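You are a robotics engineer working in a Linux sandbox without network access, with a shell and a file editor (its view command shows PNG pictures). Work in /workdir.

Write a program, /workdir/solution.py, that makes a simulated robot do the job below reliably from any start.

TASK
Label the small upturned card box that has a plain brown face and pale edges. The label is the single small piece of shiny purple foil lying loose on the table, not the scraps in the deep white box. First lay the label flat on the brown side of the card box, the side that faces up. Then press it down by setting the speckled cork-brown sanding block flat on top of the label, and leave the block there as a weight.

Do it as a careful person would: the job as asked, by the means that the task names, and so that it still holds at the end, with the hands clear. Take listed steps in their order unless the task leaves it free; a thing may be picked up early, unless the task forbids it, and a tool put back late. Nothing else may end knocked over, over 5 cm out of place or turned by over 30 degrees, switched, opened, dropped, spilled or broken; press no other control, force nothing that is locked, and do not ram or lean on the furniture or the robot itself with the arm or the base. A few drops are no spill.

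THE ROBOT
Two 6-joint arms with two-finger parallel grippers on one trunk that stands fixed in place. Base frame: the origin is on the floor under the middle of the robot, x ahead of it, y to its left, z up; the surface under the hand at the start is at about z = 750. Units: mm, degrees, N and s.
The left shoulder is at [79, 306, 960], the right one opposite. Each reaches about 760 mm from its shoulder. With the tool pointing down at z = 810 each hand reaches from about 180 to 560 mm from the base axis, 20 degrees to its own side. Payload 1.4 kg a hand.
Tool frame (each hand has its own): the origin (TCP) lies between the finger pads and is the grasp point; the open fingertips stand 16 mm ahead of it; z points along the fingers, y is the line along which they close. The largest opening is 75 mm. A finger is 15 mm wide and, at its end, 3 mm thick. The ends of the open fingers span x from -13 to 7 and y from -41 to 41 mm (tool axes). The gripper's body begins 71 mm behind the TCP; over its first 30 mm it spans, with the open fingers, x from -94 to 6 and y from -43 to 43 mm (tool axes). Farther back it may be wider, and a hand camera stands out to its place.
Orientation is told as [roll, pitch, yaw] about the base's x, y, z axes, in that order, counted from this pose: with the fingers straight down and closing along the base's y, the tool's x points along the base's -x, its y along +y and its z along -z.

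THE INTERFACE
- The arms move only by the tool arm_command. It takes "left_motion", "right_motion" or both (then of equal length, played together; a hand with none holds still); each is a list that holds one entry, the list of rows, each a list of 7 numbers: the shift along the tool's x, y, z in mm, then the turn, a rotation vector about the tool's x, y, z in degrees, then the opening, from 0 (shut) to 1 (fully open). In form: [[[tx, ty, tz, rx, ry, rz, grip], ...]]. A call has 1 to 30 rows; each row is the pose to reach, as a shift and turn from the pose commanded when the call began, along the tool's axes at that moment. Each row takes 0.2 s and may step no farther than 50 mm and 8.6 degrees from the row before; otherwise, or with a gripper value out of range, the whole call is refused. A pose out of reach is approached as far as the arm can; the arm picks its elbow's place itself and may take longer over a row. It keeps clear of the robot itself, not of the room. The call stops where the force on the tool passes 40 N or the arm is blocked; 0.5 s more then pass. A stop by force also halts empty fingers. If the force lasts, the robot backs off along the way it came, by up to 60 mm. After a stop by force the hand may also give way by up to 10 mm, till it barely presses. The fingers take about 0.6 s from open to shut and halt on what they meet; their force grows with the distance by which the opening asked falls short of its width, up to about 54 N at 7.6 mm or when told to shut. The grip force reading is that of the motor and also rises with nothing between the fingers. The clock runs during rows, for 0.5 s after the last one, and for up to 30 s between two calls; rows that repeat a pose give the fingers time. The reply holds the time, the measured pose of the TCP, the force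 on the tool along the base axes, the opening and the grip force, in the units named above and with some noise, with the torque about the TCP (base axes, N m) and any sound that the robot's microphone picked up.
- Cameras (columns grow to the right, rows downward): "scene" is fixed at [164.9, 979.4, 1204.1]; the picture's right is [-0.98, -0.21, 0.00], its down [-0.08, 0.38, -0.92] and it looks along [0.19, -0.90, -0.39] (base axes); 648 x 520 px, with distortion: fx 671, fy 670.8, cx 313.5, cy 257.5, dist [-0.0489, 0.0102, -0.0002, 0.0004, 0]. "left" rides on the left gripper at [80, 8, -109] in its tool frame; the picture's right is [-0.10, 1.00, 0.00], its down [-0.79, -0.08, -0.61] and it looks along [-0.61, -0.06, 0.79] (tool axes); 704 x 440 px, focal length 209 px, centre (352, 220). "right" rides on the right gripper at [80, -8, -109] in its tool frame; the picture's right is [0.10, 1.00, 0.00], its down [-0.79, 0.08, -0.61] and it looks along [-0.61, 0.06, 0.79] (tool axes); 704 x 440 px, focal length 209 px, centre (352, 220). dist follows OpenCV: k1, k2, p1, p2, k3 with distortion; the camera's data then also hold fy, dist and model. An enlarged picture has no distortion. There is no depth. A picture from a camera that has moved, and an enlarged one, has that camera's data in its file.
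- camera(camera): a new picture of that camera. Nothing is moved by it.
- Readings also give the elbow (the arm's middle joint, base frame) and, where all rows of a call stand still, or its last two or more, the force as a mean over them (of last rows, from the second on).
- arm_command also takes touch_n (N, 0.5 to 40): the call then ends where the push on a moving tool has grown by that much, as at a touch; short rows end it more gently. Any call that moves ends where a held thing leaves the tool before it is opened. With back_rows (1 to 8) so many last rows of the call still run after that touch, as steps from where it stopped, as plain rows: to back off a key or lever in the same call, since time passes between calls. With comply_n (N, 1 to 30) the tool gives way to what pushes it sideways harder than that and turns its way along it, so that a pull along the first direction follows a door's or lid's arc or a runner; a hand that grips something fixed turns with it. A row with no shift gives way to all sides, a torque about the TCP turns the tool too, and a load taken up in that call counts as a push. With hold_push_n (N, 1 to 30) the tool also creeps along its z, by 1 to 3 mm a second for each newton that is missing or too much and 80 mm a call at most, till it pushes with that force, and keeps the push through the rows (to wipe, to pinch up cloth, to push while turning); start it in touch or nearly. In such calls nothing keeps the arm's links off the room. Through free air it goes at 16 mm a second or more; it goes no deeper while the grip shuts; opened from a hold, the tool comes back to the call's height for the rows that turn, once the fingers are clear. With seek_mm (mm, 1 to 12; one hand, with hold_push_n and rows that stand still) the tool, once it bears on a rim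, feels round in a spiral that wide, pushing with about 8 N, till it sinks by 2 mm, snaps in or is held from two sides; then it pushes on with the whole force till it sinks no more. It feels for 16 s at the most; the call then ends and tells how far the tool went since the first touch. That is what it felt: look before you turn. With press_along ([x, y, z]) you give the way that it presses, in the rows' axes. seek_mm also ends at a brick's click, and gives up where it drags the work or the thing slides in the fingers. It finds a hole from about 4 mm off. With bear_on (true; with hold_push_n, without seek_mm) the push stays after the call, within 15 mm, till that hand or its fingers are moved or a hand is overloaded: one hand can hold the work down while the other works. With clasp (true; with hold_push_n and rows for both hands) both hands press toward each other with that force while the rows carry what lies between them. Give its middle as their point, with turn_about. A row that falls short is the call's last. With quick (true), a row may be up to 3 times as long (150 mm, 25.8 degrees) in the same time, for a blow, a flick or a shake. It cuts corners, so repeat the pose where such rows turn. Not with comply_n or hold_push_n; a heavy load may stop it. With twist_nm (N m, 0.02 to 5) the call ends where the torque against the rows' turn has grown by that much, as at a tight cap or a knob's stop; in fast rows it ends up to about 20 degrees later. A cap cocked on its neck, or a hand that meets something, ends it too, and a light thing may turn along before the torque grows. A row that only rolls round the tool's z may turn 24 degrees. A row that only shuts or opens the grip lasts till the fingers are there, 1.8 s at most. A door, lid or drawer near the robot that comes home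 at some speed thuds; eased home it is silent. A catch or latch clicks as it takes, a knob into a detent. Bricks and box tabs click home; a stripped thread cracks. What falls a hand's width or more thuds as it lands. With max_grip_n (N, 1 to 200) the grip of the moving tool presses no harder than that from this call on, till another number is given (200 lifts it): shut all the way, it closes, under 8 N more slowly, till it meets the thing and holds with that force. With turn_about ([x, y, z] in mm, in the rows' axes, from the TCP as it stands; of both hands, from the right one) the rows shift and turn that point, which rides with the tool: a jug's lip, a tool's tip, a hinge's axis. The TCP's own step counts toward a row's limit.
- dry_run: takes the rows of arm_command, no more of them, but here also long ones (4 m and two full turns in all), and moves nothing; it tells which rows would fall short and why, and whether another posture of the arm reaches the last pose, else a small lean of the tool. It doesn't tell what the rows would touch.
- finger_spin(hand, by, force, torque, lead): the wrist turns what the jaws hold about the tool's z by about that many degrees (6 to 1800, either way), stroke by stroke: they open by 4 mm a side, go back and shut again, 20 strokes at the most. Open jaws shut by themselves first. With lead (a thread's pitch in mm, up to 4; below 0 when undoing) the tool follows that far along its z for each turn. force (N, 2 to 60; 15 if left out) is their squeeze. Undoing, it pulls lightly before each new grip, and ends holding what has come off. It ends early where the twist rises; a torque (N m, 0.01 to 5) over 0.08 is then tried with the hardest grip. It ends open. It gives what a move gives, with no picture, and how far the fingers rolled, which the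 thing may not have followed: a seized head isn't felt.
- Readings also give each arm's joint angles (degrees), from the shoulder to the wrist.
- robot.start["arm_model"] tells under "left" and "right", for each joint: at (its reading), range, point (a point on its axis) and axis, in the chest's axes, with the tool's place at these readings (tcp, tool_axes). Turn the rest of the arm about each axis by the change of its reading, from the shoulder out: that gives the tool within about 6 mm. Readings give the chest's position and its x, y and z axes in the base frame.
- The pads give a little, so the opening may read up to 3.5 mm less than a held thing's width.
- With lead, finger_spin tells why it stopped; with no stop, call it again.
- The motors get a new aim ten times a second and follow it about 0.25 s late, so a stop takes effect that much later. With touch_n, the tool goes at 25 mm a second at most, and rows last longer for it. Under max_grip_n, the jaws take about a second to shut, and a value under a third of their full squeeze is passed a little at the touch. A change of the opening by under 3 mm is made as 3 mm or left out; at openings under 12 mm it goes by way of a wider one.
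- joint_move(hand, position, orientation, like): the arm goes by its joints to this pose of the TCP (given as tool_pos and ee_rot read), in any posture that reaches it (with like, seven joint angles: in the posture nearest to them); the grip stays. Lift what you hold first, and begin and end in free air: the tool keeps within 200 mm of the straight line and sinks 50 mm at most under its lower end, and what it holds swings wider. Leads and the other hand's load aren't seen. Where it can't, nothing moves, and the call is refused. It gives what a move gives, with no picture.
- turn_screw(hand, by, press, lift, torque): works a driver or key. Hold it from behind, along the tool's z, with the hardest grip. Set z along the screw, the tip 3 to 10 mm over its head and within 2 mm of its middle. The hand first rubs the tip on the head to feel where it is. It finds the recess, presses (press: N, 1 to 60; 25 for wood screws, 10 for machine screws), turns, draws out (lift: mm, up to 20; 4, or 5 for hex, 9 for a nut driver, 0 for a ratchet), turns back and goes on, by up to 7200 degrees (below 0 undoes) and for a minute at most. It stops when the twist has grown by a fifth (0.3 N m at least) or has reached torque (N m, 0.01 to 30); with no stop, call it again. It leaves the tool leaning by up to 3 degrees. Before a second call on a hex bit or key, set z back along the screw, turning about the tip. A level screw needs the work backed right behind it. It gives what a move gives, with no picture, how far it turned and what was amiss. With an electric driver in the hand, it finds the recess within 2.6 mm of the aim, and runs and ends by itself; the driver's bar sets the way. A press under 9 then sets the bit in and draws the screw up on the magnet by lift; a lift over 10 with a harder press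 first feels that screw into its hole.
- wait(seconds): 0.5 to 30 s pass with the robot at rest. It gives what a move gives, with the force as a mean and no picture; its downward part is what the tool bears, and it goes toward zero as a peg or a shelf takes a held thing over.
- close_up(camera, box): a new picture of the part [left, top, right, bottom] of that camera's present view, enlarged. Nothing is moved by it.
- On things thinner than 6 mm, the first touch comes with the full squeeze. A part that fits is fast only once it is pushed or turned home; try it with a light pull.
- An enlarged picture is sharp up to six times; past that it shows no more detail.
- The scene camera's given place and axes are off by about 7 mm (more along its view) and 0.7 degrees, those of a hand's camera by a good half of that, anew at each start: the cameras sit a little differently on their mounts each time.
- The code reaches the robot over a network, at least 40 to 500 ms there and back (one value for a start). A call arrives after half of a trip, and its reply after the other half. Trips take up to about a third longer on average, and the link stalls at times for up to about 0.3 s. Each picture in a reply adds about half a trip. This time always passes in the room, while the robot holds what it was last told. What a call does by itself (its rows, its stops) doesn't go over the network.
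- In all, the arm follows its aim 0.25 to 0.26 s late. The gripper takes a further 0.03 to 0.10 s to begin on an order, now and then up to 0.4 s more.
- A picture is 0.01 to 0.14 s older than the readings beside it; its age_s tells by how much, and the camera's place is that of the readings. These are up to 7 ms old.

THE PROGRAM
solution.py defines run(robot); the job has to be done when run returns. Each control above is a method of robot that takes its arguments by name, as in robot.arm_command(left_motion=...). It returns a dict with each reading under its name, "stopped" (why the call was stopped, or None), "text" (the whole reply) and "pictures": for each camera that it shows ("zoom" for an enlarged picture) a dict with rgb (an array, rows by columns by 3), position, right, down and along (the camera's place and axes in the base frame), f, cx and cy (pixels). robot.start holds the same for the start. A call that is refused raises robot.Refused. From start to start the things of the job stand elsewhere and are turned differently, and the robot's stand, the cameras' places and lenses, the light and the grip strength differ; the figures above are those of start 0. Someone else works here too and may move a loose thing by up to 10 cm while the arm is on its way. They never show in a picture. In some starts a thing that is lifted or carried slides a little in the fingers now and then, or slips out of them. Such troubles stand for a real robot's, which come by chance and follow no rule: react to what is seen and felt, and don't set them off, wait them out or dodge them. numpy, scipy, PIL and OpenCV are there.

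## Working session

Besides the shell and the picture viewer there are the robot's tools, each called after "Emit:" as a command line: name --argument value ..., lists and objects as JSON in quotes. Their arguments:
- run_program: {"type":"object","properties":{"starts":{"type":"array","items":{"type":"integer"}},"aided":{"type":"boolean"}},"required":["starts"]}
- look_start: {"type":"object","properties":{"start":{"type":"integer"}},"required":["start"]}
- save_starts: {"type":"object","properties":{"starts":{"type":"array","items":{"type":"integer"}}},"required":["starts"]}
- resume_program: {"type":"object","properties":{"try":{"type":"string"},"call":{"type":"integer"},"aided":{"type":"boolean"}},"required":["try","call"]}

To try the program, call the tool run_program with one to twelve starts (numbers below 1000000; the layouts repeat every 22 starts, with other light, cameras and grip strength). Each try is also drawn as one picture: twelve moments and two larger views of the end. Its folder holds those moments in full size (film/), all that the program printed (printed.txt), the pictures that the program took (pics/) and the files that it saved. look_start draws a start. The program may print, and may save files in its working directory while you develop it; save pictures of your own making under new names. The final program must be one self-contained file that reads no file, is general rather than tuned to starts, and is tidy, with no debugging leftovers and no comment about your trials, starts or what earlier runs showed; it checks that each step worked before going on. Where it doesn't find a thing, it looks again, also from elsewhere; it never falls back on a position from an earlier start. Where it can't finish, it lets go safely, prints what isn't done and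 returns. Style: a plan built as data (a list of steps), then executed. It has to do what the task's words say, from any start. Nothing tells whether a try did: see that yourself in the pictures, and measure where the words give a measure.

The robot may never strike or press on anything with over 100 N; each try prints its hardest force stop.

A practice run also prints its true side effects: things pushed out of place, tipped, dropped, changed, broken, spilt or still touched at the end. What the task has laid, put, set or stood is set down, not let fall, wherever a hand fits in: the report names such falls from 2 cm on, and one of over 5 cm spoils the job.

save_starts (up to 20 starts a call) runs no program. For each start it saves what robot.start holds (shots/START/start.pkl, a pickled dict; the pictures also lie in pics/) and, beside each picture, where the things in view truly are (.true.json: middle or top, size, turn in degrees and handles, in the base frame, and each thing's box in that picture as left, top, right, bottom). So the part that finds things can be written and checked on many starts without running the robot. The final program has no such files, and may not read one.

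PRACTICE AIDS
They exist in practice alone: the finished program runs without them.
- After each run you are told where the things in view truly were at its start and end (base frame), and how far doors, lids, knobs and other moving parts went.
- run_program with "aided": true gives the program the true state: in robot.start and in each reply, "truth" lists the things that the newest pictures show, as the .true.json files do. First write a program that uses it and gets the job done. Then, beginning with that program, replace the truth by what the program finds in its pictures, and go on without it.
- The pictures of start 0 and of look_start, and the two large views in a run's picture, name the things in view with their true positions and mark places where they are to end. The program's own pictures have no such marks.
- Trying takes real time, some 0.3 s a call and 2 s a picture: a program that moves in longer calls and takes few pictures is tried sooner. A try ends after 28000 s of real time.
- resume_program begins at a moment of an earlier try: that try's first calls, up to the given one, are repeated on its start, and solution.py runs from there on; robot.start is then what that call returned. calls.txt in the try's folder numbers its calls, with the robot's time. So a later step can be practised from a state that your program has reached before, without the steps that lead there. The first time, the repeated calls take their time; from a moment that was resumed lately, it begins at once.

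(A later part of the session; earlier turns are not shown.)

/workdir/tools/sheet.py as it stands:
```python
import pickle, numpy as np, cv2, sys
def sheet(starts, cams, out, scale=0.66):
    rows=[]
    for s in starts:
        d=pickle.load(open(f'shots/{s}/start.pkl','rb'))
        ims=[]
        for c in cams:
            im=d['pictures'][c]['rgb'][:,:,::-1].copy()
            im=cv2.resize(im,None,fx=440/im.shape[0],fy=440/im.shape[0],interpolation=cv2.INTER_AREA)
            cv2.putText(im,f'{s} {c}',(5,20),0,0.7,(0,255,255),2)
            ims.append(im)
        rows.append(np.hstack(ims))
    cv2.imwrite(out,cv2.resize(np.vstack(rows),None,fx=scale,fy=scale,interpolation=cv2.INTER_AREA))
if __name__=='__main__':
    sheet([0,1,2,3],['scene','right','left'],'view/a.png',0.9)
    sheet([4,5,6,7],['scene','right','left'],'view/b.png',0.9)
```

View /workdir/view/a.png

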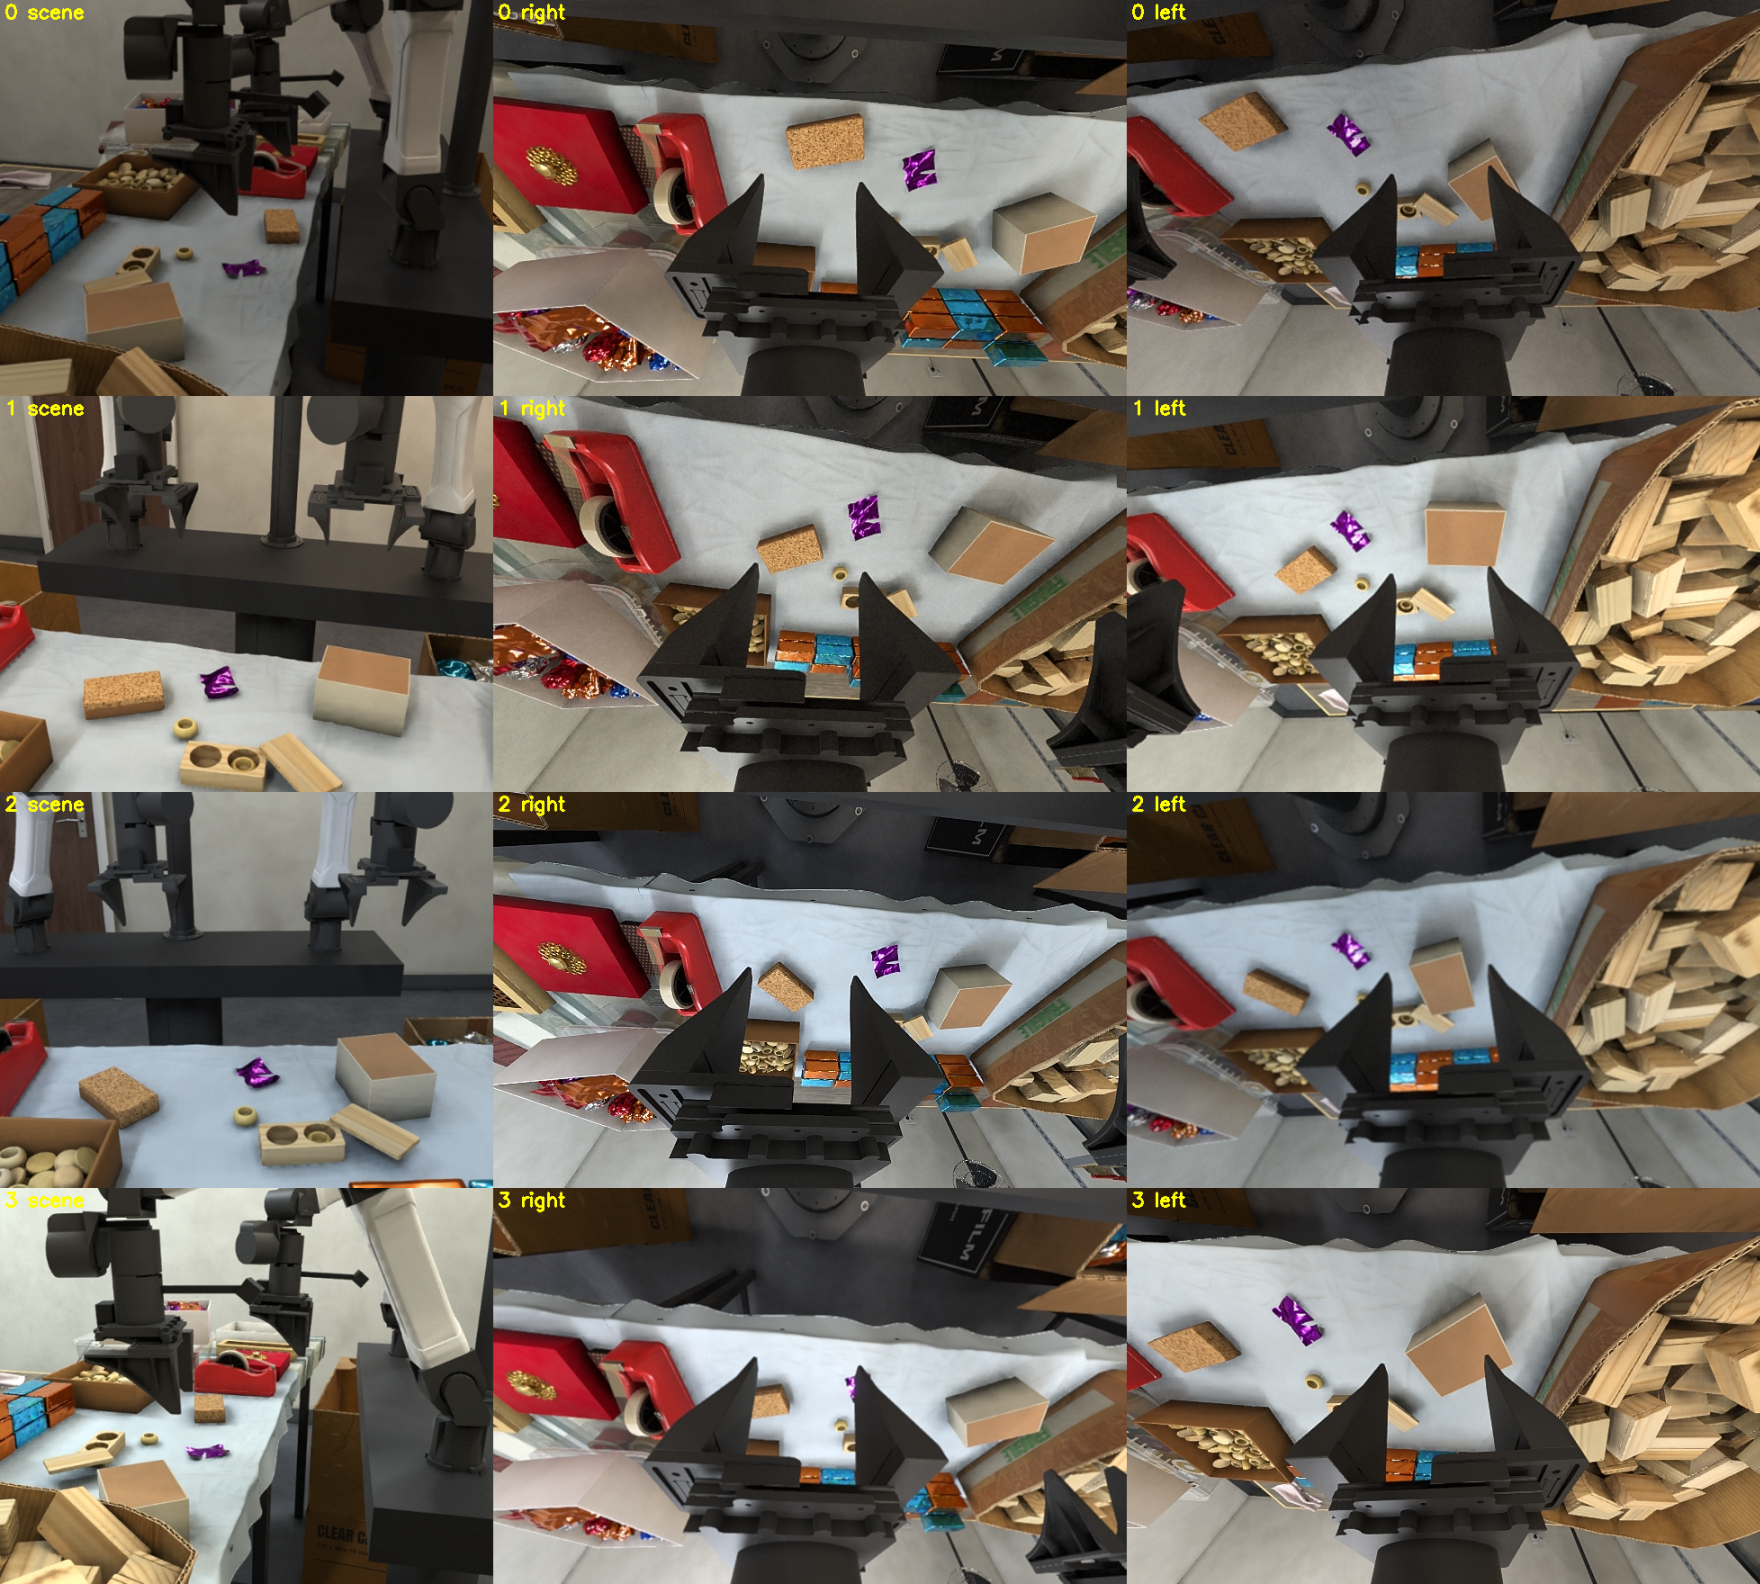

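View /workdir/view/b.png

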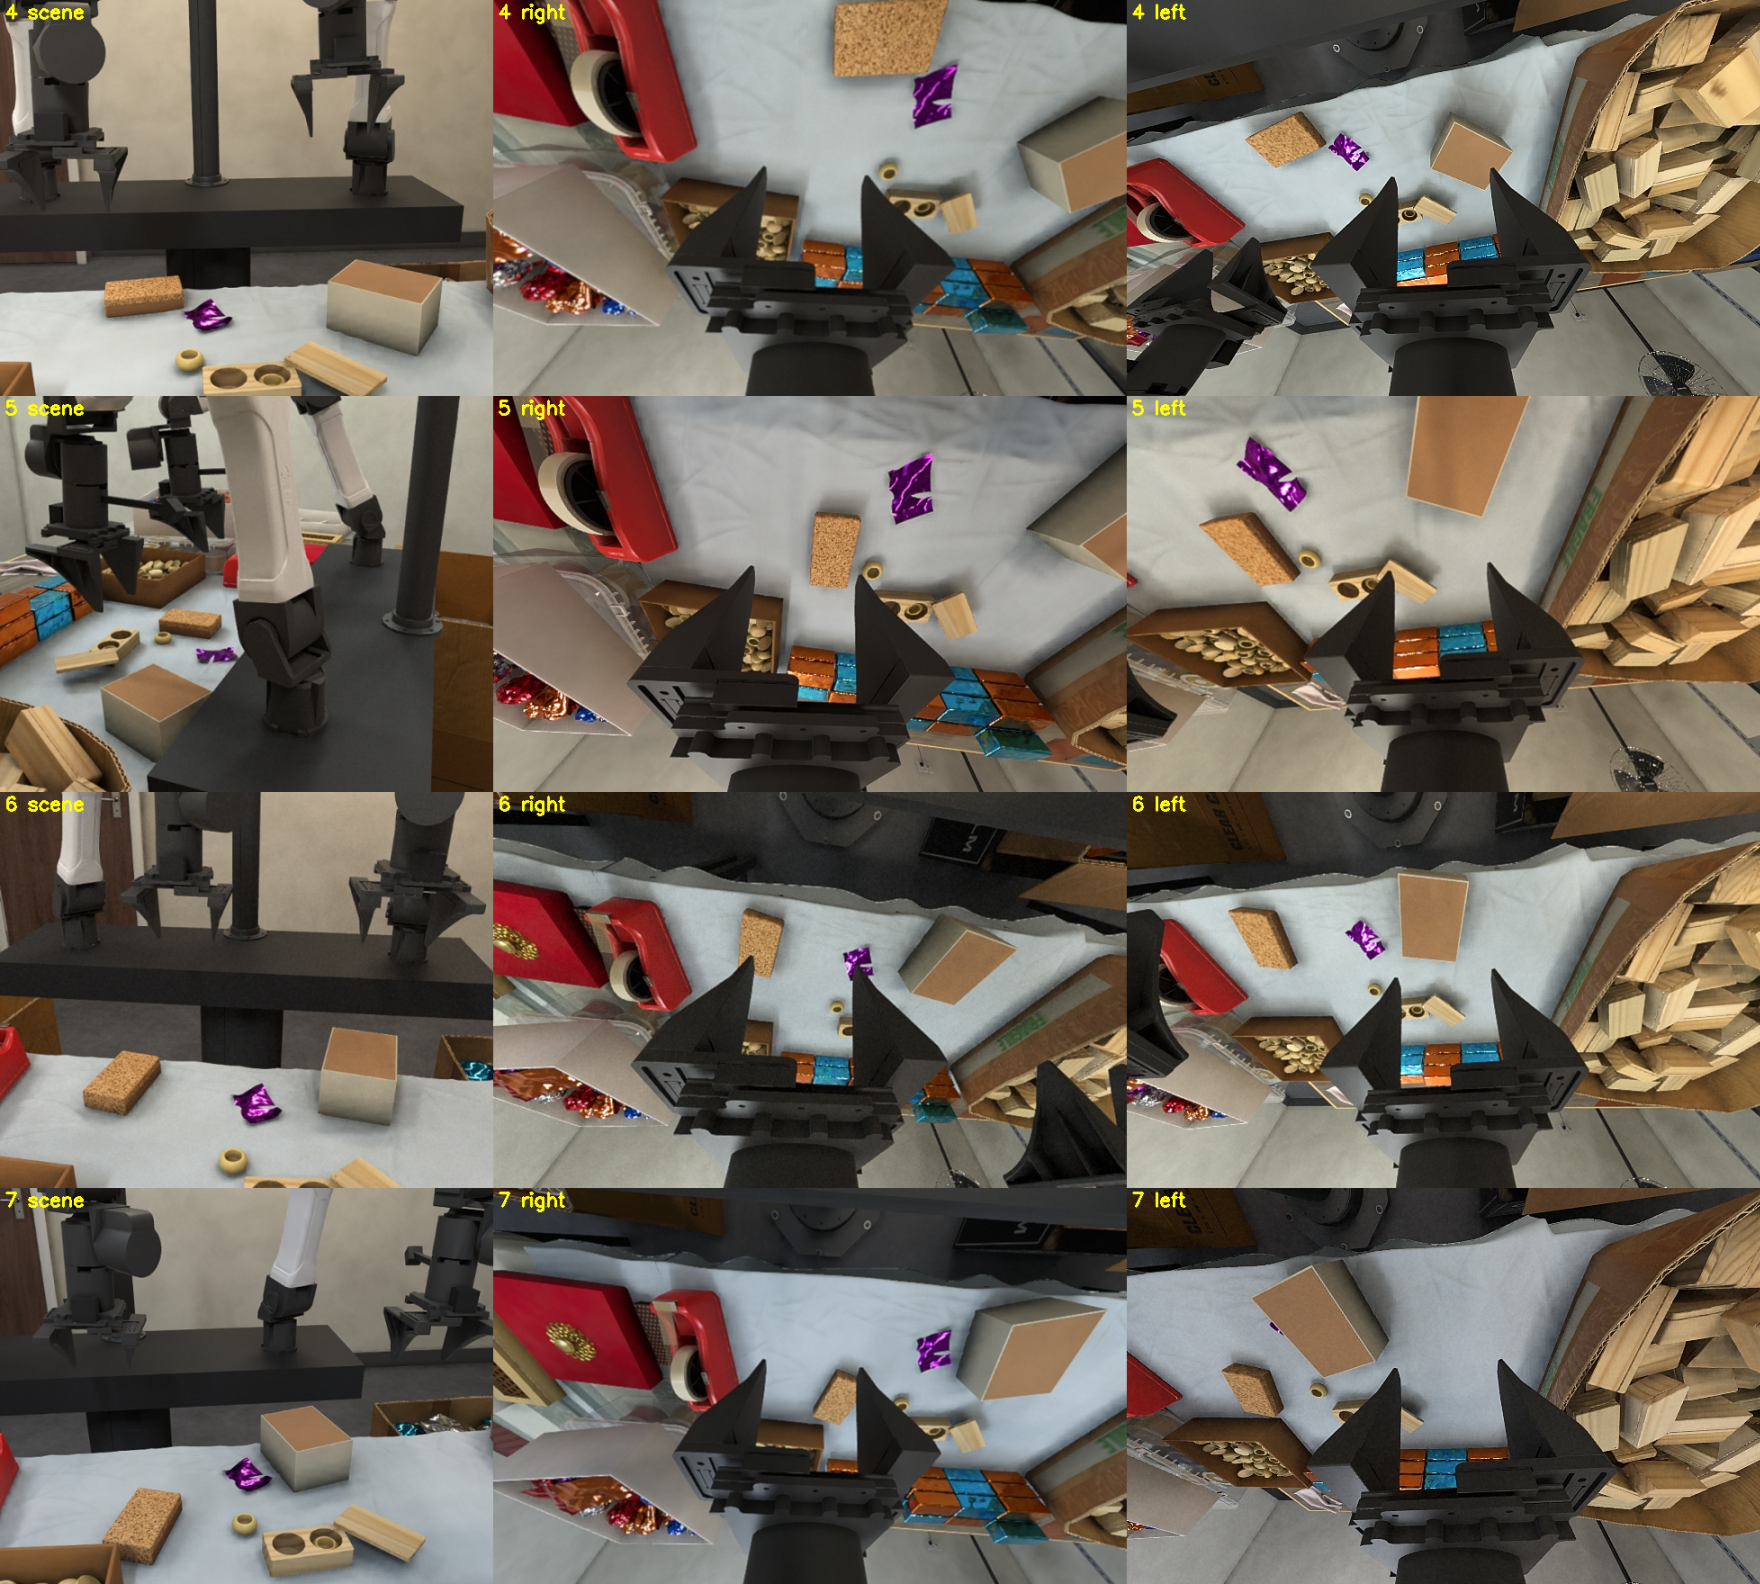

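```bash
cd /workdir; python3 -c "
import sys; sys.path.insert(0,'tools')
from sheet import *
import pickle
ims=[]
for s in range(8,22):
    d=pickle.load(open(f'shots/{s}/start.pkl','rb'))
    im=d['pictures']['scene']['rgb'][:,:,::-1].copy()
    cv2.putText(im,f'{s}',(5,30),0,1,(0,255,255),2)
    ims.append(cv2.resize(im,None,fx=.6,fy=.6,interpolation=cv2.INTER_AREA))
ims+= [ims[0]*0]*2
cv2.imwrite('view/a.png',np.vstack([np.hstack(ims[i:i+4]) for i in range(0,16,4)]))
import json
cr=[]
for s,c in [(1,'scene'),(4,'scene'),(6,'scene'),(7,'scene'),(0,'scene'),(3,'scene'),(5,'left'),(5,'right')]:
    d=pickle.load(open(f'shots/{s}/start.pkl','rb'))
    t=[t for t in json.load(open(f'shots/{s}/pics/000_{c}.true.json'))['things'] if 'foil' in t['name']][0]
    b=t['box']; x=(b[0]+b[2])//2;y=(b[1]+b[3])//2
    im=d['pictures'][c]['rgb'][max(0,y-45):max(0,y-45)+90,x-45:x+45,::-1]
    cr.append(cv2.resize(im,(400,400),interpolation=cv2.INTER_CUBIC))
cv2.imwrite('view/b.png',np.vstack([np.hstack(cr[:4]),np.hstack(cr[4:])]))
"; python3 - <<'E'
import json
for s in (1,5):
  seen=set()
  for c in ('scene','left','right'):
    for t in json.load(open(f'/workdir/shots/{s}/pics/000_{c}.true.json'))['things']:
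        k=(t['name'],tuple(t['centre']))
        if k not in seen:
            seen.add(k); print(s,t['name'],t['centre'],t.get('size'),t.get('yaw'),t.get('foot_top_z'))
E
```

```text
1 offcut of foil [325.0, -45.0, 754.0] None None None
1 upturned card box [336.0, 166.0, 784.0] [92.0, 120.0, 69.0] 174.0 [750.0, 819.0]
1 sanding block [395.0, -168.0, 765.0] [110.0, 62.0, 30.0] 115.0 [750.0, 780.0]
1 wooden pot [440.0, -62.0, 758.0] [33.0, 33.0, 17.0] -50.0 [750.0, 767.0]
1 wooden box [319.0, 380.0, 846.0] [99.0, 48.0, 26.0] 159.0 [801.0, 891.0]
1 swivel lid [497.0, 93.0, 780.0] None None None
1 swivel lid [323.0, 396.0, 851.0] None None None
1 wooden pot [498.0, 28.0, 761.0] [33.0, 33.0, 17.0] -80.0 [752.0, 769.0]
1 free end of the tape [283.0, -428.0, 828.0] None None None
1 swivel lid [447.0, 406.0, 866.0] None None None
1 wooden box [500.0, 5.0, 763.0] [99.0, 48.0, 26.0] -86.0 [750.0, 776.0]
1 swivel lid [256.0, 412.0, 810.0] None None None
1 wooden box [447.0, 406.0, 849.0] [99.0, 48.0, 26.0] -157.0 [836.0, 862.0]
1 wooden box [360.0, 427.0, 823.0] [99.0, 48.0, 26.0] -70.0 [810.0, 836.0]
1 tape roll [367.0, -426.0, 808.0] None None None
1 wooden pot lid [557.0, -238.0, 782.0] [34.0, 34.0, 7.0] -108.0 [766.0, 798.0]
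5 offcut of foil [275.0, 5.0, 754.0] None None None
5 upturned card box [261.0, 242.0, 784.0] [92.0, 120.0, 69.0] -111.0 [750.0, 819.0]
5 sanding block [366.0, -82.0, 765.0] [110.0, 62.0, 30.0] 2.0 [750.0, 780.0]
5 swivel lid [447.0, 143.0, 780.0] None None None
5 wooden pot [390.0, -12.0, 758.0] [33.0, 33.0, 17.0] -50.0 [750.0, 767.0]
5 wooden box [269.0, 430.0, 846.0] [99.0, 48.0, 26.0] 159.0 [801.0, 891.0]
5 wooden pot [448.0, 78.0, 761.0] [33.0, 33.0, 17.0] -80.0 [752.0, 769.0]
5 wooden pot lid [507.0, -188.0, 782.0] [34.0, 34.0, 7.0] -108.0 [766.0, 798.0]
5 wooden pot [505.0, -209.0, 779.0] [33.0, 33.0, 17.0] -115.0 [769.0, 789.0]
5 swivel lid [273.0, 446.0, 851.0] None None None
5 wooden box [450.0, 55.0, 763.0] [99.0, 48.0, 26.0] -86.0 [750.0, 776.0]
5 swivel lid [397.0, 456.0, 866.0] None None None
5 wooden box [397.0, 456.0, 849.0] [99.0, 48.0, 26.0] -157.0 [836.0, 862.0]
5 wooden pot [536.0, -200.0, 783.0] [33.0, 33.0, 17.0] 123.0 [767.0, 799.0]
5 wooden pot [535.0, -186.0, 762.0] [33.0, 33.0, 17.0] 165.0 [754.0, 771.0]
5 wooden pot lid [534.0, -227.0, 774.0] [34.0, 34.0, 7.0] -86.0 [771.0, 778.0]
```

View /workdir/view/a.png

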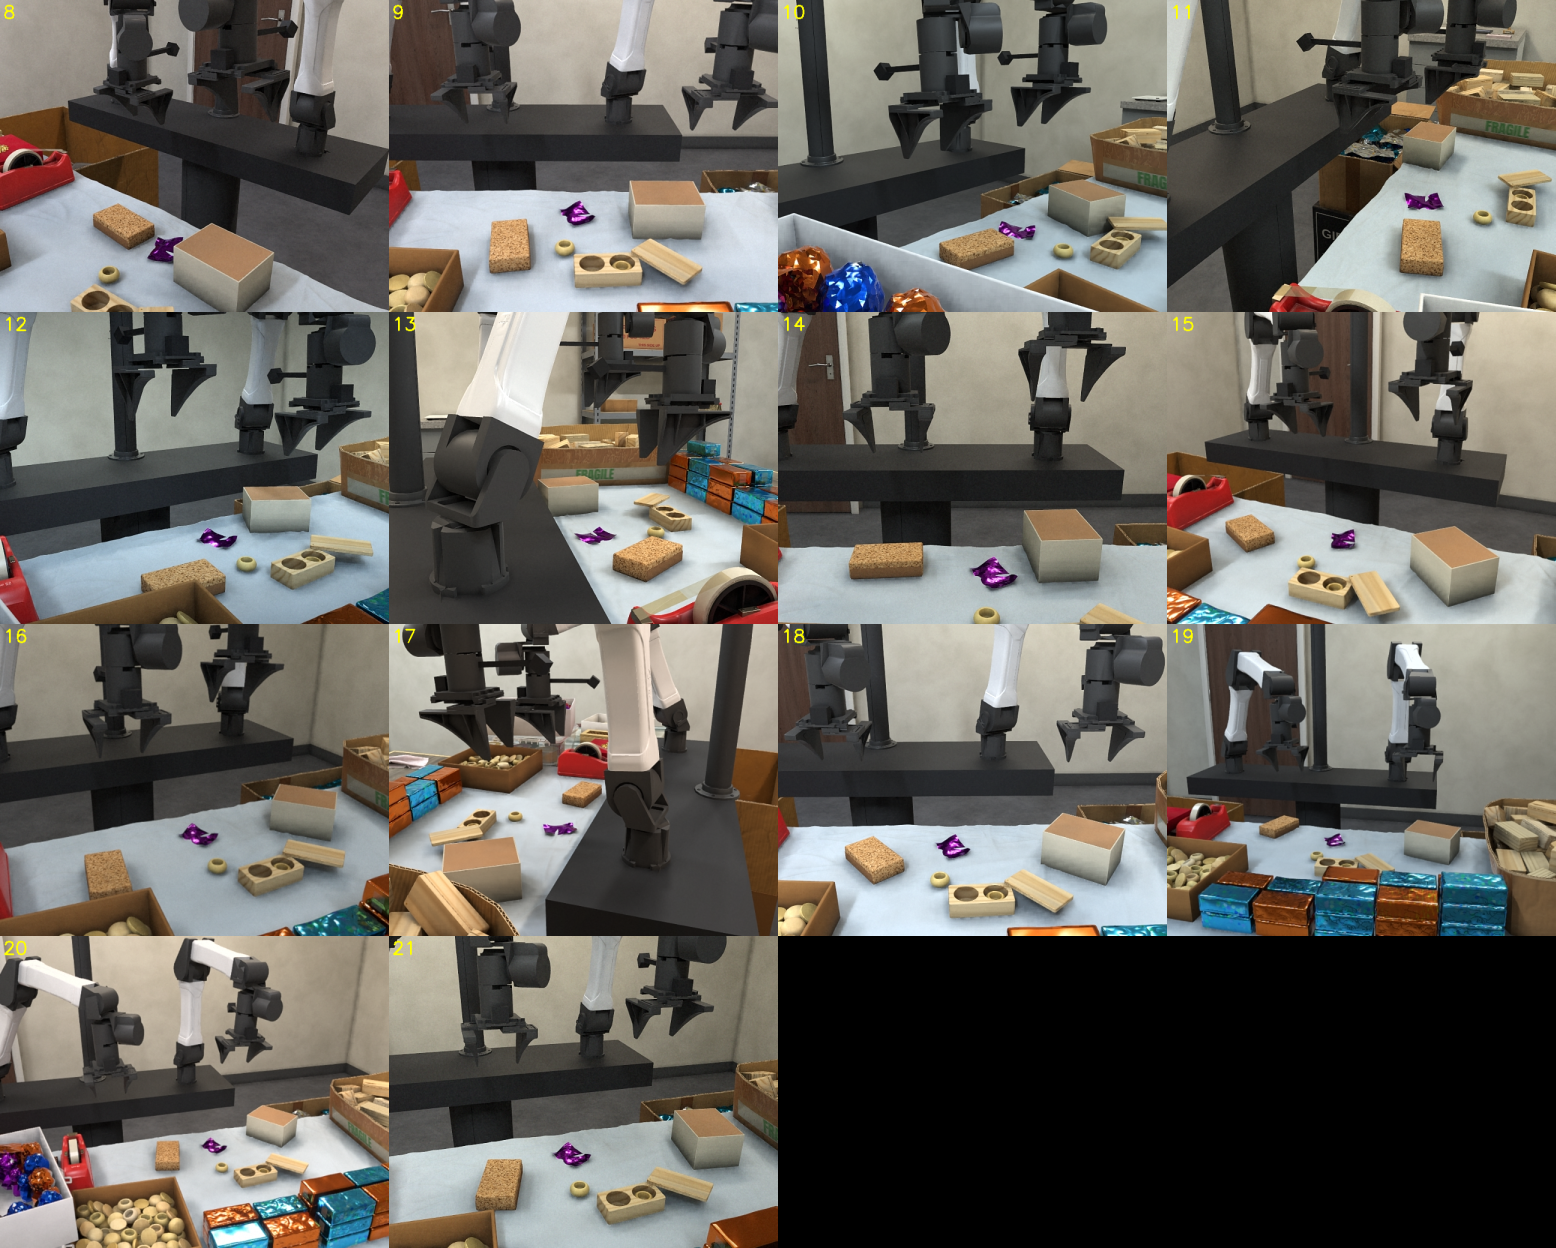

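View /workdir/view/b.png

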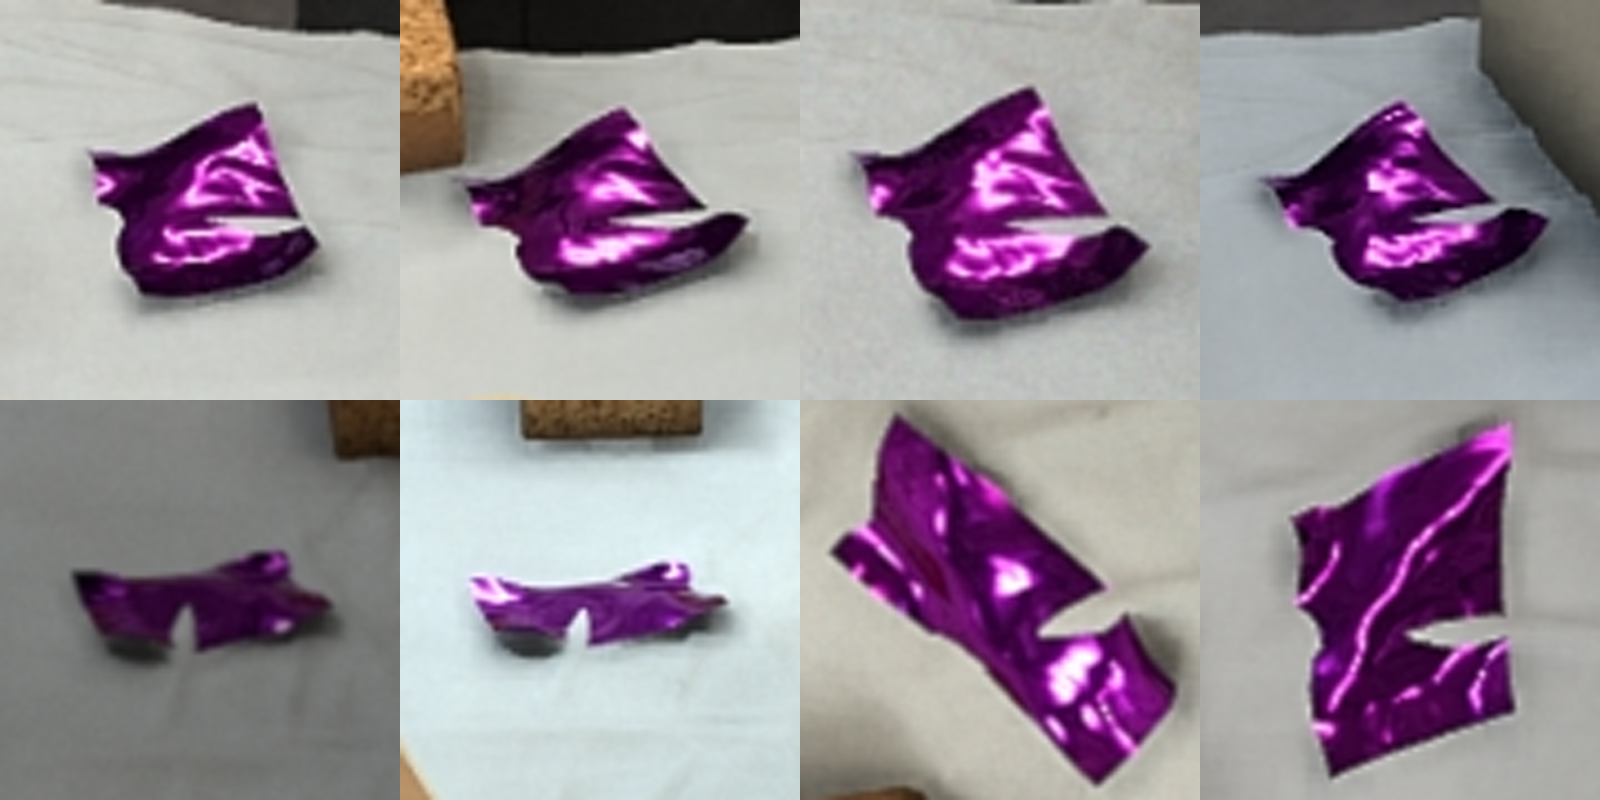

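```bash
cd /workdir; cat > tools/base.py <<'E'
import time, pickle, numpy as np, cv2
from scipy.spatial.transform import Rotation as Rot
R0=np.diag([-1.,1,-1])
def rot_of(rpy): return Rot.from_euler('xyz',rpy,degrees=True).as_matrix()@R0
def rpy_of(R): return Rot.from_matrix(R@R0).as_euler('xyz',degrees=True)
class X:
    def __init__(s,robot):
        s.r=robot; s.last=robot.start; s.log=[robot.start]; s.grip={h:min(1,robot.start[h+'_grip_width']/74.9) for h in('left','right')}
    def pose(s,h): return np.array(s.last[h+'_tool_pos']),rot_of(s.last[h+'_ee_rot'])
    def call(s,name,**k):
        t=time.time(); o=getattr(s.r,name)(**k); 
        if 'left_tool_pos' in o: s.last=o
        s.log.append(o); s.dt=time.time()-t
        return o
    def show(s,h,tag=''):
        o=s.last
        print(tag,'t',o['t'],o[h+'_tool_pos'],o[h+'_ee_rot'],'F',o[h+'_ft_force'],'w',o[h+'_grip_width'],o[h+'_grasp_force'],'stop',o['stopped'],'pics',list(o.get('pictures',{})),'real %.1f'%s.dt,flush=True)
    def rel(s,h,d=(0,0,0),R=None,grip=None,step=30,hold=0,n=None,**k):
        p,Rm=s.pose(h); d=Rm.T@np.array(d,float)
        rv=np.zeros(3) if R is None else Rot.from_matrix(Rm.T@R).as_rotvec(degrees=True)
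        n=n or int(max(1,np.ceil(np.linalg.norm(d)/step),np.ceil(np.linalg.norm(rv)/7)))
        g0=s.grip[h]; g1=g0 if grip is None else grip; s.grip[h]=g1
        rows=[[*map(float,d*(i+1)/n),*map(float,rv*(i+1)/n),float(g0+(g1-g0)*(i+1)/n)] for i in range(n)]
        rows+=[rows[-1]]*hold
        return s.call('arm_command',**{h+'_motion':[rows]},**k)
    def to(s,h,p,R=None,**k):
        return s.rel(h,np.array(p)-s.pose(h)[0],R,**k)
    def thing(s,name):
        for o in reversed(s.log):
            tr=o.get('truth')
            if tr:
                for t in (tr['things'] if isinstance(tr,dict) else tr):
                    if name in t['name']: return t
    def save(s): pickle.dump([dict(o) for o in s.log],open('log.pkl','wb'))
E
cat > tools/e1.py <<'E'
def run(robot):
    x=X(robot); h='left'
    print(type(robot), [a for a in dir(robot) if not a.startswith('_')])
    print(str(robot.start['truth'])[:600])
    f=x.thing('foil'); print(f)
    c=np.array(f['centre'])
    o=x.rel('right',(0,-250,40)); x.show('right'); print(o['text']); print(type(o), list(o))
    R=rot_of([0,0,28])
    x.to(h,[c[0],c[1],900],R); x.show(h)
    x.to(h,[c[0],c[1],900],R); x.show(h)
    o=x.call('camera',camera='left'); x.show(h); print(o['text'])
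    x.to(h,[c[0],c[1],820],R); x.show(h)
    o=x.call('camera',camera='left'); x.show(h)
    o=x.call('close_up',camera='left',box=[252,60,452,260]); print(o['text']); print({k:(v if k!='rgb' else v.shape) for k,v in o['pictures']['zoom'].items()})
    o=x.call('dry_run',left_motion=[[[-300,0,0,0,0,0,1]]]); print(o)
    o=x.call('wait',seconds=1); print(o['text'])
    x.save()
E
cat tools/base.py tools/e1.py > solution.py
```

```text
(no output)
```

Emit:
run_program --starts '[0]' --aided true

```text
start 0: the program ran to its end; ended at 9 s after 9 calls; force stops 0; side effects: none; picture: runs/003_start0/film.png
truly, at the start (base frame, mm): offcut of foil middle [325.0, 205.0, 754.0], its own corners [[283.0, 211.0, 761.0], [306.0, 169.0, 754.0], [367.0, 200.0, 756.0], [342.0, 241.0, 760.0]], 100% lying open; upturned card box middle [425.0, 447.0, 784.0], turned -60.0 degrees; sanding block middle [284.0, 40.0, 765.0], turned -77.0 degrees; free end of the tape middle [283.0, -178.0, 828.0], slid to 0.0 (shut 0.0, open 45.0); tape roll middle [367.0, -176.0, 808.0], turned to 0.0 degrees (shut 0.0, open 360.0); red tape dispenser middle [355.0, -176.0, 798.0], turned -89.0 degrees; wooden box middle [319.0, 630.0, 846.0], turned 159.0 degrees; swivel lid middle [498.0, 343.0, 780.0], turned to 128.7 degrees (shut 0.0, open 135.0); swivel lid middle [323.0, 646.0, 851.0], turned to -0.0 degrees (shut 0.0, open 135.0); wooden pot middle [440.0, 188.0, 758.0], turned -50.0 degrees; wooden pot middle [498.0, 278.0, 761.0], turned -80.0 degrees; wooden box middle [500.0, 255.0, 763.0], turned -86.0 degrees; swivel lid middle [256.0, 662.0, 810.0], turned to -0.0 degrees (shut 0.0, open 135.0); small patterned box middle [332.0, -247.0, 758.0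], turned -92.0 degrees; swivel lid middle [447.0, 656.0, 866.0], turned to -0.0 degrees (shut 0.0, open 135.0); wooden pot middle [552.0, -77.0, 780.0], turned -95.0 degrees
truly, at the end (base frame, mm): offcut of foil middle [325.0, 205.0, 754.0], its own corners [[283.0, 211.0, 761.0], [306.0, 169.0, 754.0], [367.0, 200.0, 756.0], [342.0, 241.0, 760.0]], 100% lying open; upturned card box middle [425.0, 447.0, 784.0], turned -60.0 degrees; sanding block middle [284.0, 40.0, 765.0], turned -77.0 degrees; wooden pot middle [440.0, 188.0, 758.0], turned -50.0 degrees; free end of the tape middle [283.0, -178.0, 828.0], slid to 0.0 (shut 0.0, open 45.0); wooden box middle [500.0, 255.0, 763.0], turned -86.0 degrees; wooden pot middle [498.0, 278.0, 761.0], turned -80.0 degrees; tape roll middle [367.0, -176.0, 808.0], turned to 0.0 degrees (shut 0.0, open 360.0); swivel lid middle [498.0, 343.0, 780.0], turned to 128.7 degrees (shut 0.0, open 135.0); red tape dispenser middle [355.0, -176.0, 798.0], turned -89.0 degrees; small patterned box middle [332.0, -247.0, 758.0], turned -92.0 degrees; red gift box lid middle [336.0, -366.0, 783.0], turned -93.0 degrees; offcut of foil middle [553.0, -385.0, 932.0], its own corners [[503.0, -369.0, 933.0], [519.0, -421.0, 938.0], [603.0, -399.0, 938.0], [587.0, -348.0, 932.0]], 100% lying open; wooden pot middle [586.0, 0.0, 783.0], turned 123.0 degrees; ribbon reel middle [533.0, -268.0, 774.0], turned -90.0 degrees; wooden pot lid middle [549.0, -147.0, 785.0], turned -105.0 degrees
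truly, parts that move: free end of the tape slides from 0 (shut) to 45 (open) mm: 0 at the start, 0 to 0 on the way, 0 at the end; tape roll turns from 0 (shut) to 360 (open) degrees: 0 at the start, 0 to 0 on the way, 0 at the end; swivel lid turns from 0 (shut) to 135 (open) degrees: 128.7 at the start, 128.7 to 128.7 on the way, 128.7 at the end; swivel lid turns from 0 (shut) to 135 (open) degrees: -0 at the start, -0 to -0 on the way, -0 at the end; swivel lid turns from 0 (shut) to 135 (open) degrees: -0 at the start, -0 to -0 on the way, -0 at the end; swivel lid turns from 0 (shut) to 135 (open) degrees: -0 at the start, -0 to -0 on the way, -0 at the end; swivel lid turns from 0 (shut) to 135 (open) degrees: 128.7 at the start, 128.7 to 128.7 on the way, 128.7 at the end
tre': [498.0, 278.0, 761.0], 'size': [33.0, 33.0, 17.0], 'yaw': -80.0, 'tilt': 0, 'foot_top_z': [752.0, 769.0]}, {'name': 'tape roll', 'centre': [367.0, -176.0, 808.0], 'moves': 'turns', 'axis': [0.03, -1.0, 0.0], 'pivot': [367.0, -176.0, 808.0], 'now': 0.0, 'shut_open': [0.0, 360.0]}, {'name': 'swivel lid', 'centre': [498.0, 343.0, 780.0], 'handles': [[525.0, 368.0, 780.0]], 'moves': 'turns', 'axis': [0.0, 0.0, 1.0], 'pivot': [478.0, 298.0, 776.0], 'now': 128.7, 'shut_open': [0.0, 135.0]}, {'name': 'red tape dispenser', 'centre': [355.0, -176.0, 798.0], 'size': [76.0, 196.0, 97.0], 'yaw': -89.0, 'tilt': 0, 'foot_top_z': [750.0, 847.0]}, {'name': 'small patterned box', 'centre': [332.0, -247.0, 758.0], 'size': [46.0, 105.0, 16.0], 'yaw': -92.0, 'tilt': 0, 'foot_top_z': [750.0, 766.0]}, {'name': 'ball of spoilt foil', 'centre': [499.0, -256.0, 910.0], 'size': [45.0, 44.0, 43.0], 'yaw': 98.0, 'tilt': 0, 'foot_top_z': [889.0, 932.0]}, {'name': 'red gift box lid', 'centre': [336.0, -366.0, 783.0],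 'size': [173.0, 165.0, 55.0], 'yaw': -93.0, 'tilt': 0, 'foot_top_z': [756.0, 810.0], 'handles': [[336.0, -366.0, 805.0]]}, {'name': 'offcut of foil', 'centre': [511.0, -316.0, 933.0], 'corners': [[552.0, -355.0, 946.0], [526.0, -263.0, 927.0], [472.0, -277.0, 920.0], [499.0, -371.0, 932.0]], 'top_z': 946.0, 'own_corners': [[472.0, -277.0, 920.0], [499.0, -371.0, 932.0], [552.0, -355.0, 946.0], [526.0, -263.0, 927.0]], 'lies_open': 1.0}, {'name': 'ball of spoilt foil', 'centre': [497.0, -345.0, 911.0], 'size': [43.0, 41.0, 44.0], 'yaw': -74.0, 'tilt': 0, 'foot_top_z': [889.0, 933.0]}, {'name': 'red gift box', 'centre': [336.0, -366.0, 770.0], 'size': [165.0, 157.0, 40.0], 'yaw': -93.0, 'tilt': 0, 'foot_top_z': [750.0, 790.0]}], 'pictures': {}}
t: 9.3
left_tool_pos: [330.6, 203.3, 822.4]
left_ee_rot: [-0.6, -0.8, 28.0]
left_ft_force: [-1.1, 0.3, 0.9]
left_mean force: [-0.53, 0.77, 1.22]
left_moment: [0.0, 0.0, -0.02]
left_grip_width: 74.9
left_grasp_force: 0.0
left_joint angles: [13.8, 19.5, 0.0, 119.4, 40.0, 90.0, 41.8]
left_elbow: [165.0, 273.9, 1208.9]
right_tool_pos: [274.0, -216.9, 976.0]
right_ee_rot: [-0.2, -0.6, 0.1]
right_ft_force: [3.1, 1.1, 1.1]
right_mean force: [2.45, 1.44, 0.77]
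right_moment: [-0.05, -0.03, -0.03]
right_grip_width: 74.9
right_grasp_force: 0.0
right_joint angles: [18.1, -0.6, 0.0, 106.1, 74.1, 90.4, 18.0]
right_elbow: [75.9, -295.1, 1224.2]
chest position: [-0.0, -0.0, 960.1]
chest axes: [[1.0, 0.0, 0.0], [0.0, 1.0, 0.0], [0.0, 0.0, 1.0]]
```

```bash
cd /workdir; ls -R runs/003_start0 | head -40; cat runs/003_start0/calls.txt; cut -c1-900 runs/003_start0/printed.txt | head -120
```

```text
runs/003_start0:
calls.txt
film
film.png
log.pkl
pics
printed.txt
solution.py

runs/003_start0/film:
00_0s.png
01_0s.png
02_0s.png
03_5s.png
04_5s.png
05_5s.png
06_5s.png
07_5s.png
08_5s.png
09_9s.png
10_9s.png
11_9s.png

runs/003_start0/pics:
000_left.json
000_left.png
000_right.json
000_right.png
000_scene.json
000_scene.png
005_left.json
005_left.png
007_left.json
007_left.png
008_zoom.json
008_zoom.png
1 2.4 s arm_command
2 4.5 s arm_command
3 5.3 s arm_command
4 5.6 s camera
5 7.1 s arm_command
6 7.2 s camera
7 7.5 s close_up
8 7.7 s dry_run
9 9.3 s wait
<class '__main__.Robot'> ['Refused', 'start']
[{'name': 'offcut of foil', 'centre': [325.0, 205.0, 754.0], 'corners': [[367.0, 200.0, 756.0], [342.0, 241.0, 760.0], [283.0, 211.0, 761.0], [306.0, 169.0, 754.0]], 'top_z': 761.0, 'own_corners': [[283.0, 211.0, 761.0], [306.0, 169.0, 754.0], [367.0, 200.0, 756.0], [342.0, 241.0, 760.0]], 'lies_open': 1.0}, {'name': 'upturned card box', 'centre': [425.0, 447.0, 784.0], 'size': [92.0, 120.0, 69.0], 'yaw': -60.0, 'tilt': 0, 'foot_top_z': [750.0, 819.0]}, {'name': 'sanding block', 'centre': [284.0, 40.0, 765.0], 'size': [110.0, 62.0, 30.0], 'yaw': -77.0, 'tilt': 0, 'foot_top_z': [750.0, 780.0]},
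{'name': 'offcut of foil', 'centre': [325.0, 205.0, 754.0], 'corners': [[367.0, 200.0, 756.0], [342.0, 241.0, 760.0], [283.0, 211.0, 761.0], [306.0, 169.0, 754.0]], 'top_z': 761.0, 'own_corners': [[283.0, 211.0, 761.0], [306.0, 169.0, 754.0], [367.0, 200.0, 756.0], [342.0, 241.0, 760.0]], 'lies_open': 1.0}
 t 2.4 [274.2, -216.7, 976.2] [-0.2, -0.6, 0.1] F [3.4, 2.1, 1.5] w 74.9 0.1 stop None pics [] real 2.8
t: 2.4
left_tool_pos: [292.2, 383.2, 969.4]
left_ee_rot: [-0.3, -0.2, 0.1]
left_ft_force: [-0.2, 0.0, 0.6]
left_moment: [-0.02, 0.01, -0.04]
left_grip_width: 74.9
left_grasp_force: 0.1
left_joint angles: [-17.0, 3.5, 0.0, 103.3, 73.1, 89.6, -16.9]
left_elbow: [95.0, 311.1, 1224.0]
right_tool_pos: [274.2, -216.7, 976.2]
right_ee_rot: [-0.2, -0.6, 0.1]
right_ft_force: [3.4, 2.1, 1.5]
right_moment: [-0.02, -0.04, -0.09]
right_grip_width: 74.9
right_grasp_force: 0.1
right_joint angles: [18.1, -0.6, 0.0, 106.0, 74.1, 90.4, 18.0]
right_elbow: [75.9, -295.1, 1224.2]
right joints allow a turn about the tool's z of: [100.0, -140.0]
chest position: [-0.0, -0.0, 960.1]
chest axes: [[1.0, 0.0, 0.0], [0.0, 1.0, 0.0], [0.0, 0.0, 1.0]]
<class 'dict'> ['stopped', 'text', 't', 'left_tool_pos', 'left_ee_rot', 'left_ft_force', 'left_moment', 'left_grip_width', 'left_grasp_force', 'left_joint angles', 'left_elbow', 'right_tool_pos', 'right_ee_rot', 'right_ft_force', 'right_moment', 'right_grip_width', 'right_grasp_force', 'right_joint angles', 'right_elbow', "right joints allow a turn about the tool's z of", 'chest position', 'chest axes', 'truth', 'pictures']
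 t 4.5 [322.8, 206.5, 901.1] [0.1, 0.3, 27.9] F [-3.0, 1.8, 0.3] w 74.9 0.1 stop None pics [] real 2.3
 t 5.3 [324.2, 205.3, 900.2] [-0.1, 0.1, 28.2] F [-3.6, 2.3, -0.4] w 74.9 0.0 stop None pics [] real 0.9
 t 5.3 [324.2, 205.3, 900.2] [-0.1, 0.1, 28.2] F [-3.6, 2.3, -0.4] w 74.9 0.0 stop None pics [] real 2.5
taken
 t 7.1 [330.7, 203.3, 822.5] [-0.7, -0.8, 28.0] F [-0.8, 0.3, -0.5] w 74.9 0.1 stop None pics [] real 1.8
 t 7.1 [330.7, 203.3, 822.5] [-0.7, -0.8, 28.0] F [-0.8, 0.3, -0.5] w 74.9 0.1 stop None pics [] real 1.3
2.20 times; it has an f, cx and cy of its own
{'position': array([255.1, 171.8, 930.2]), 'right': array([-0.3818,  0.9241, -0.01  ]), 'down': array([0.7194, 0.304 , 0.6245]), 'along': array([ 0.5802,  0.2312, -0.7809]), 'f': 460.6, 'cx': 352.0, 'cy': 352.0, 'age_s': 0.051, 'rgb': (440, 704, 3)}
{'stopped': None, 'text': 'left hand would fall short: row 1 (row 1: joint 4 at its end (1 is at the shoulder); short by 51.0 mm and 0.0 degrees; no clear posture reaches the last pose from here; it does with the tool turned by [7.0, -13.0, 0.0] degrees about the base axes)', 'left hand would fall short': 'row 1 (row 1: joint 4 at its end (1 is at the shoulder); short by 51.0 mm and 0.0 degrees; no clear posture reaches the last pose from here; it does with the tool turned by [7.0, -13.0, 0.0] degrees about the base axes)', 'truth': [{'name': 'offcut of foil', 'centre': [325.0, 205.0, 754.0], 'corners': [[367.0, 200.0, 756.0], [342.0, 241.0, 760.0], [283.0, 211.0, 761.0], [306.0, 169.0, 754.0]], 'top_z': 761.0, 'own_corners': [[283.0, 211.0, 761.0], [306.0, 169.0, 754.0], [367.0, 200.0, 756.0], [342.0, 241.0, 760.0]], 'lies_open': 1.0}, {'name': 'upturned card box', 'centre': [425.0, 447
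t: 9.3
left_tool_pos: [330.6, 203.3, 822.4]
left_ee_rot: [-0.6, -0.8, 28.0]
left_ft_force: [-1.1, 0.3, 0.9]
left_mean force: [-0.53, 0.77, 1.22]
left_moment: [0.0, 0.0, -0.02]
left_grip_width: 74.9
left_grasp_force: 0.0
left_joint angles: [13.8, 19.5, 0.0, 119.4, 40.0, 90.0, 41.8]
left_elbow: [165.0, 273.9, 1208.9]
right_tool_pos: [274.0, -216.9, 976.0]
right_ee_rot: [-0.2, -0.6, 0.1]
right_ft_force: [3.1, 1.1, 1.1]
right_mean force: [2.45, 1.44, 0.77]
right_moment: [-0.05, -0.03, -0.03]
right_grip_width: 74.9
right_grasp_force: 0.0
right_joint angles: [18.1, -0.6, 0.0, 106.1, 74.1, 90.4, 18.0]
right_elbow: [75.9, -295.1, 1224.2]
chest position: [-0.0, -0.0, 960.1]
chest axes: [[1.0, 0.0, 0.0], [0.0, 1.0, 0.0], [0.0, 0.0, 1.0]]
```

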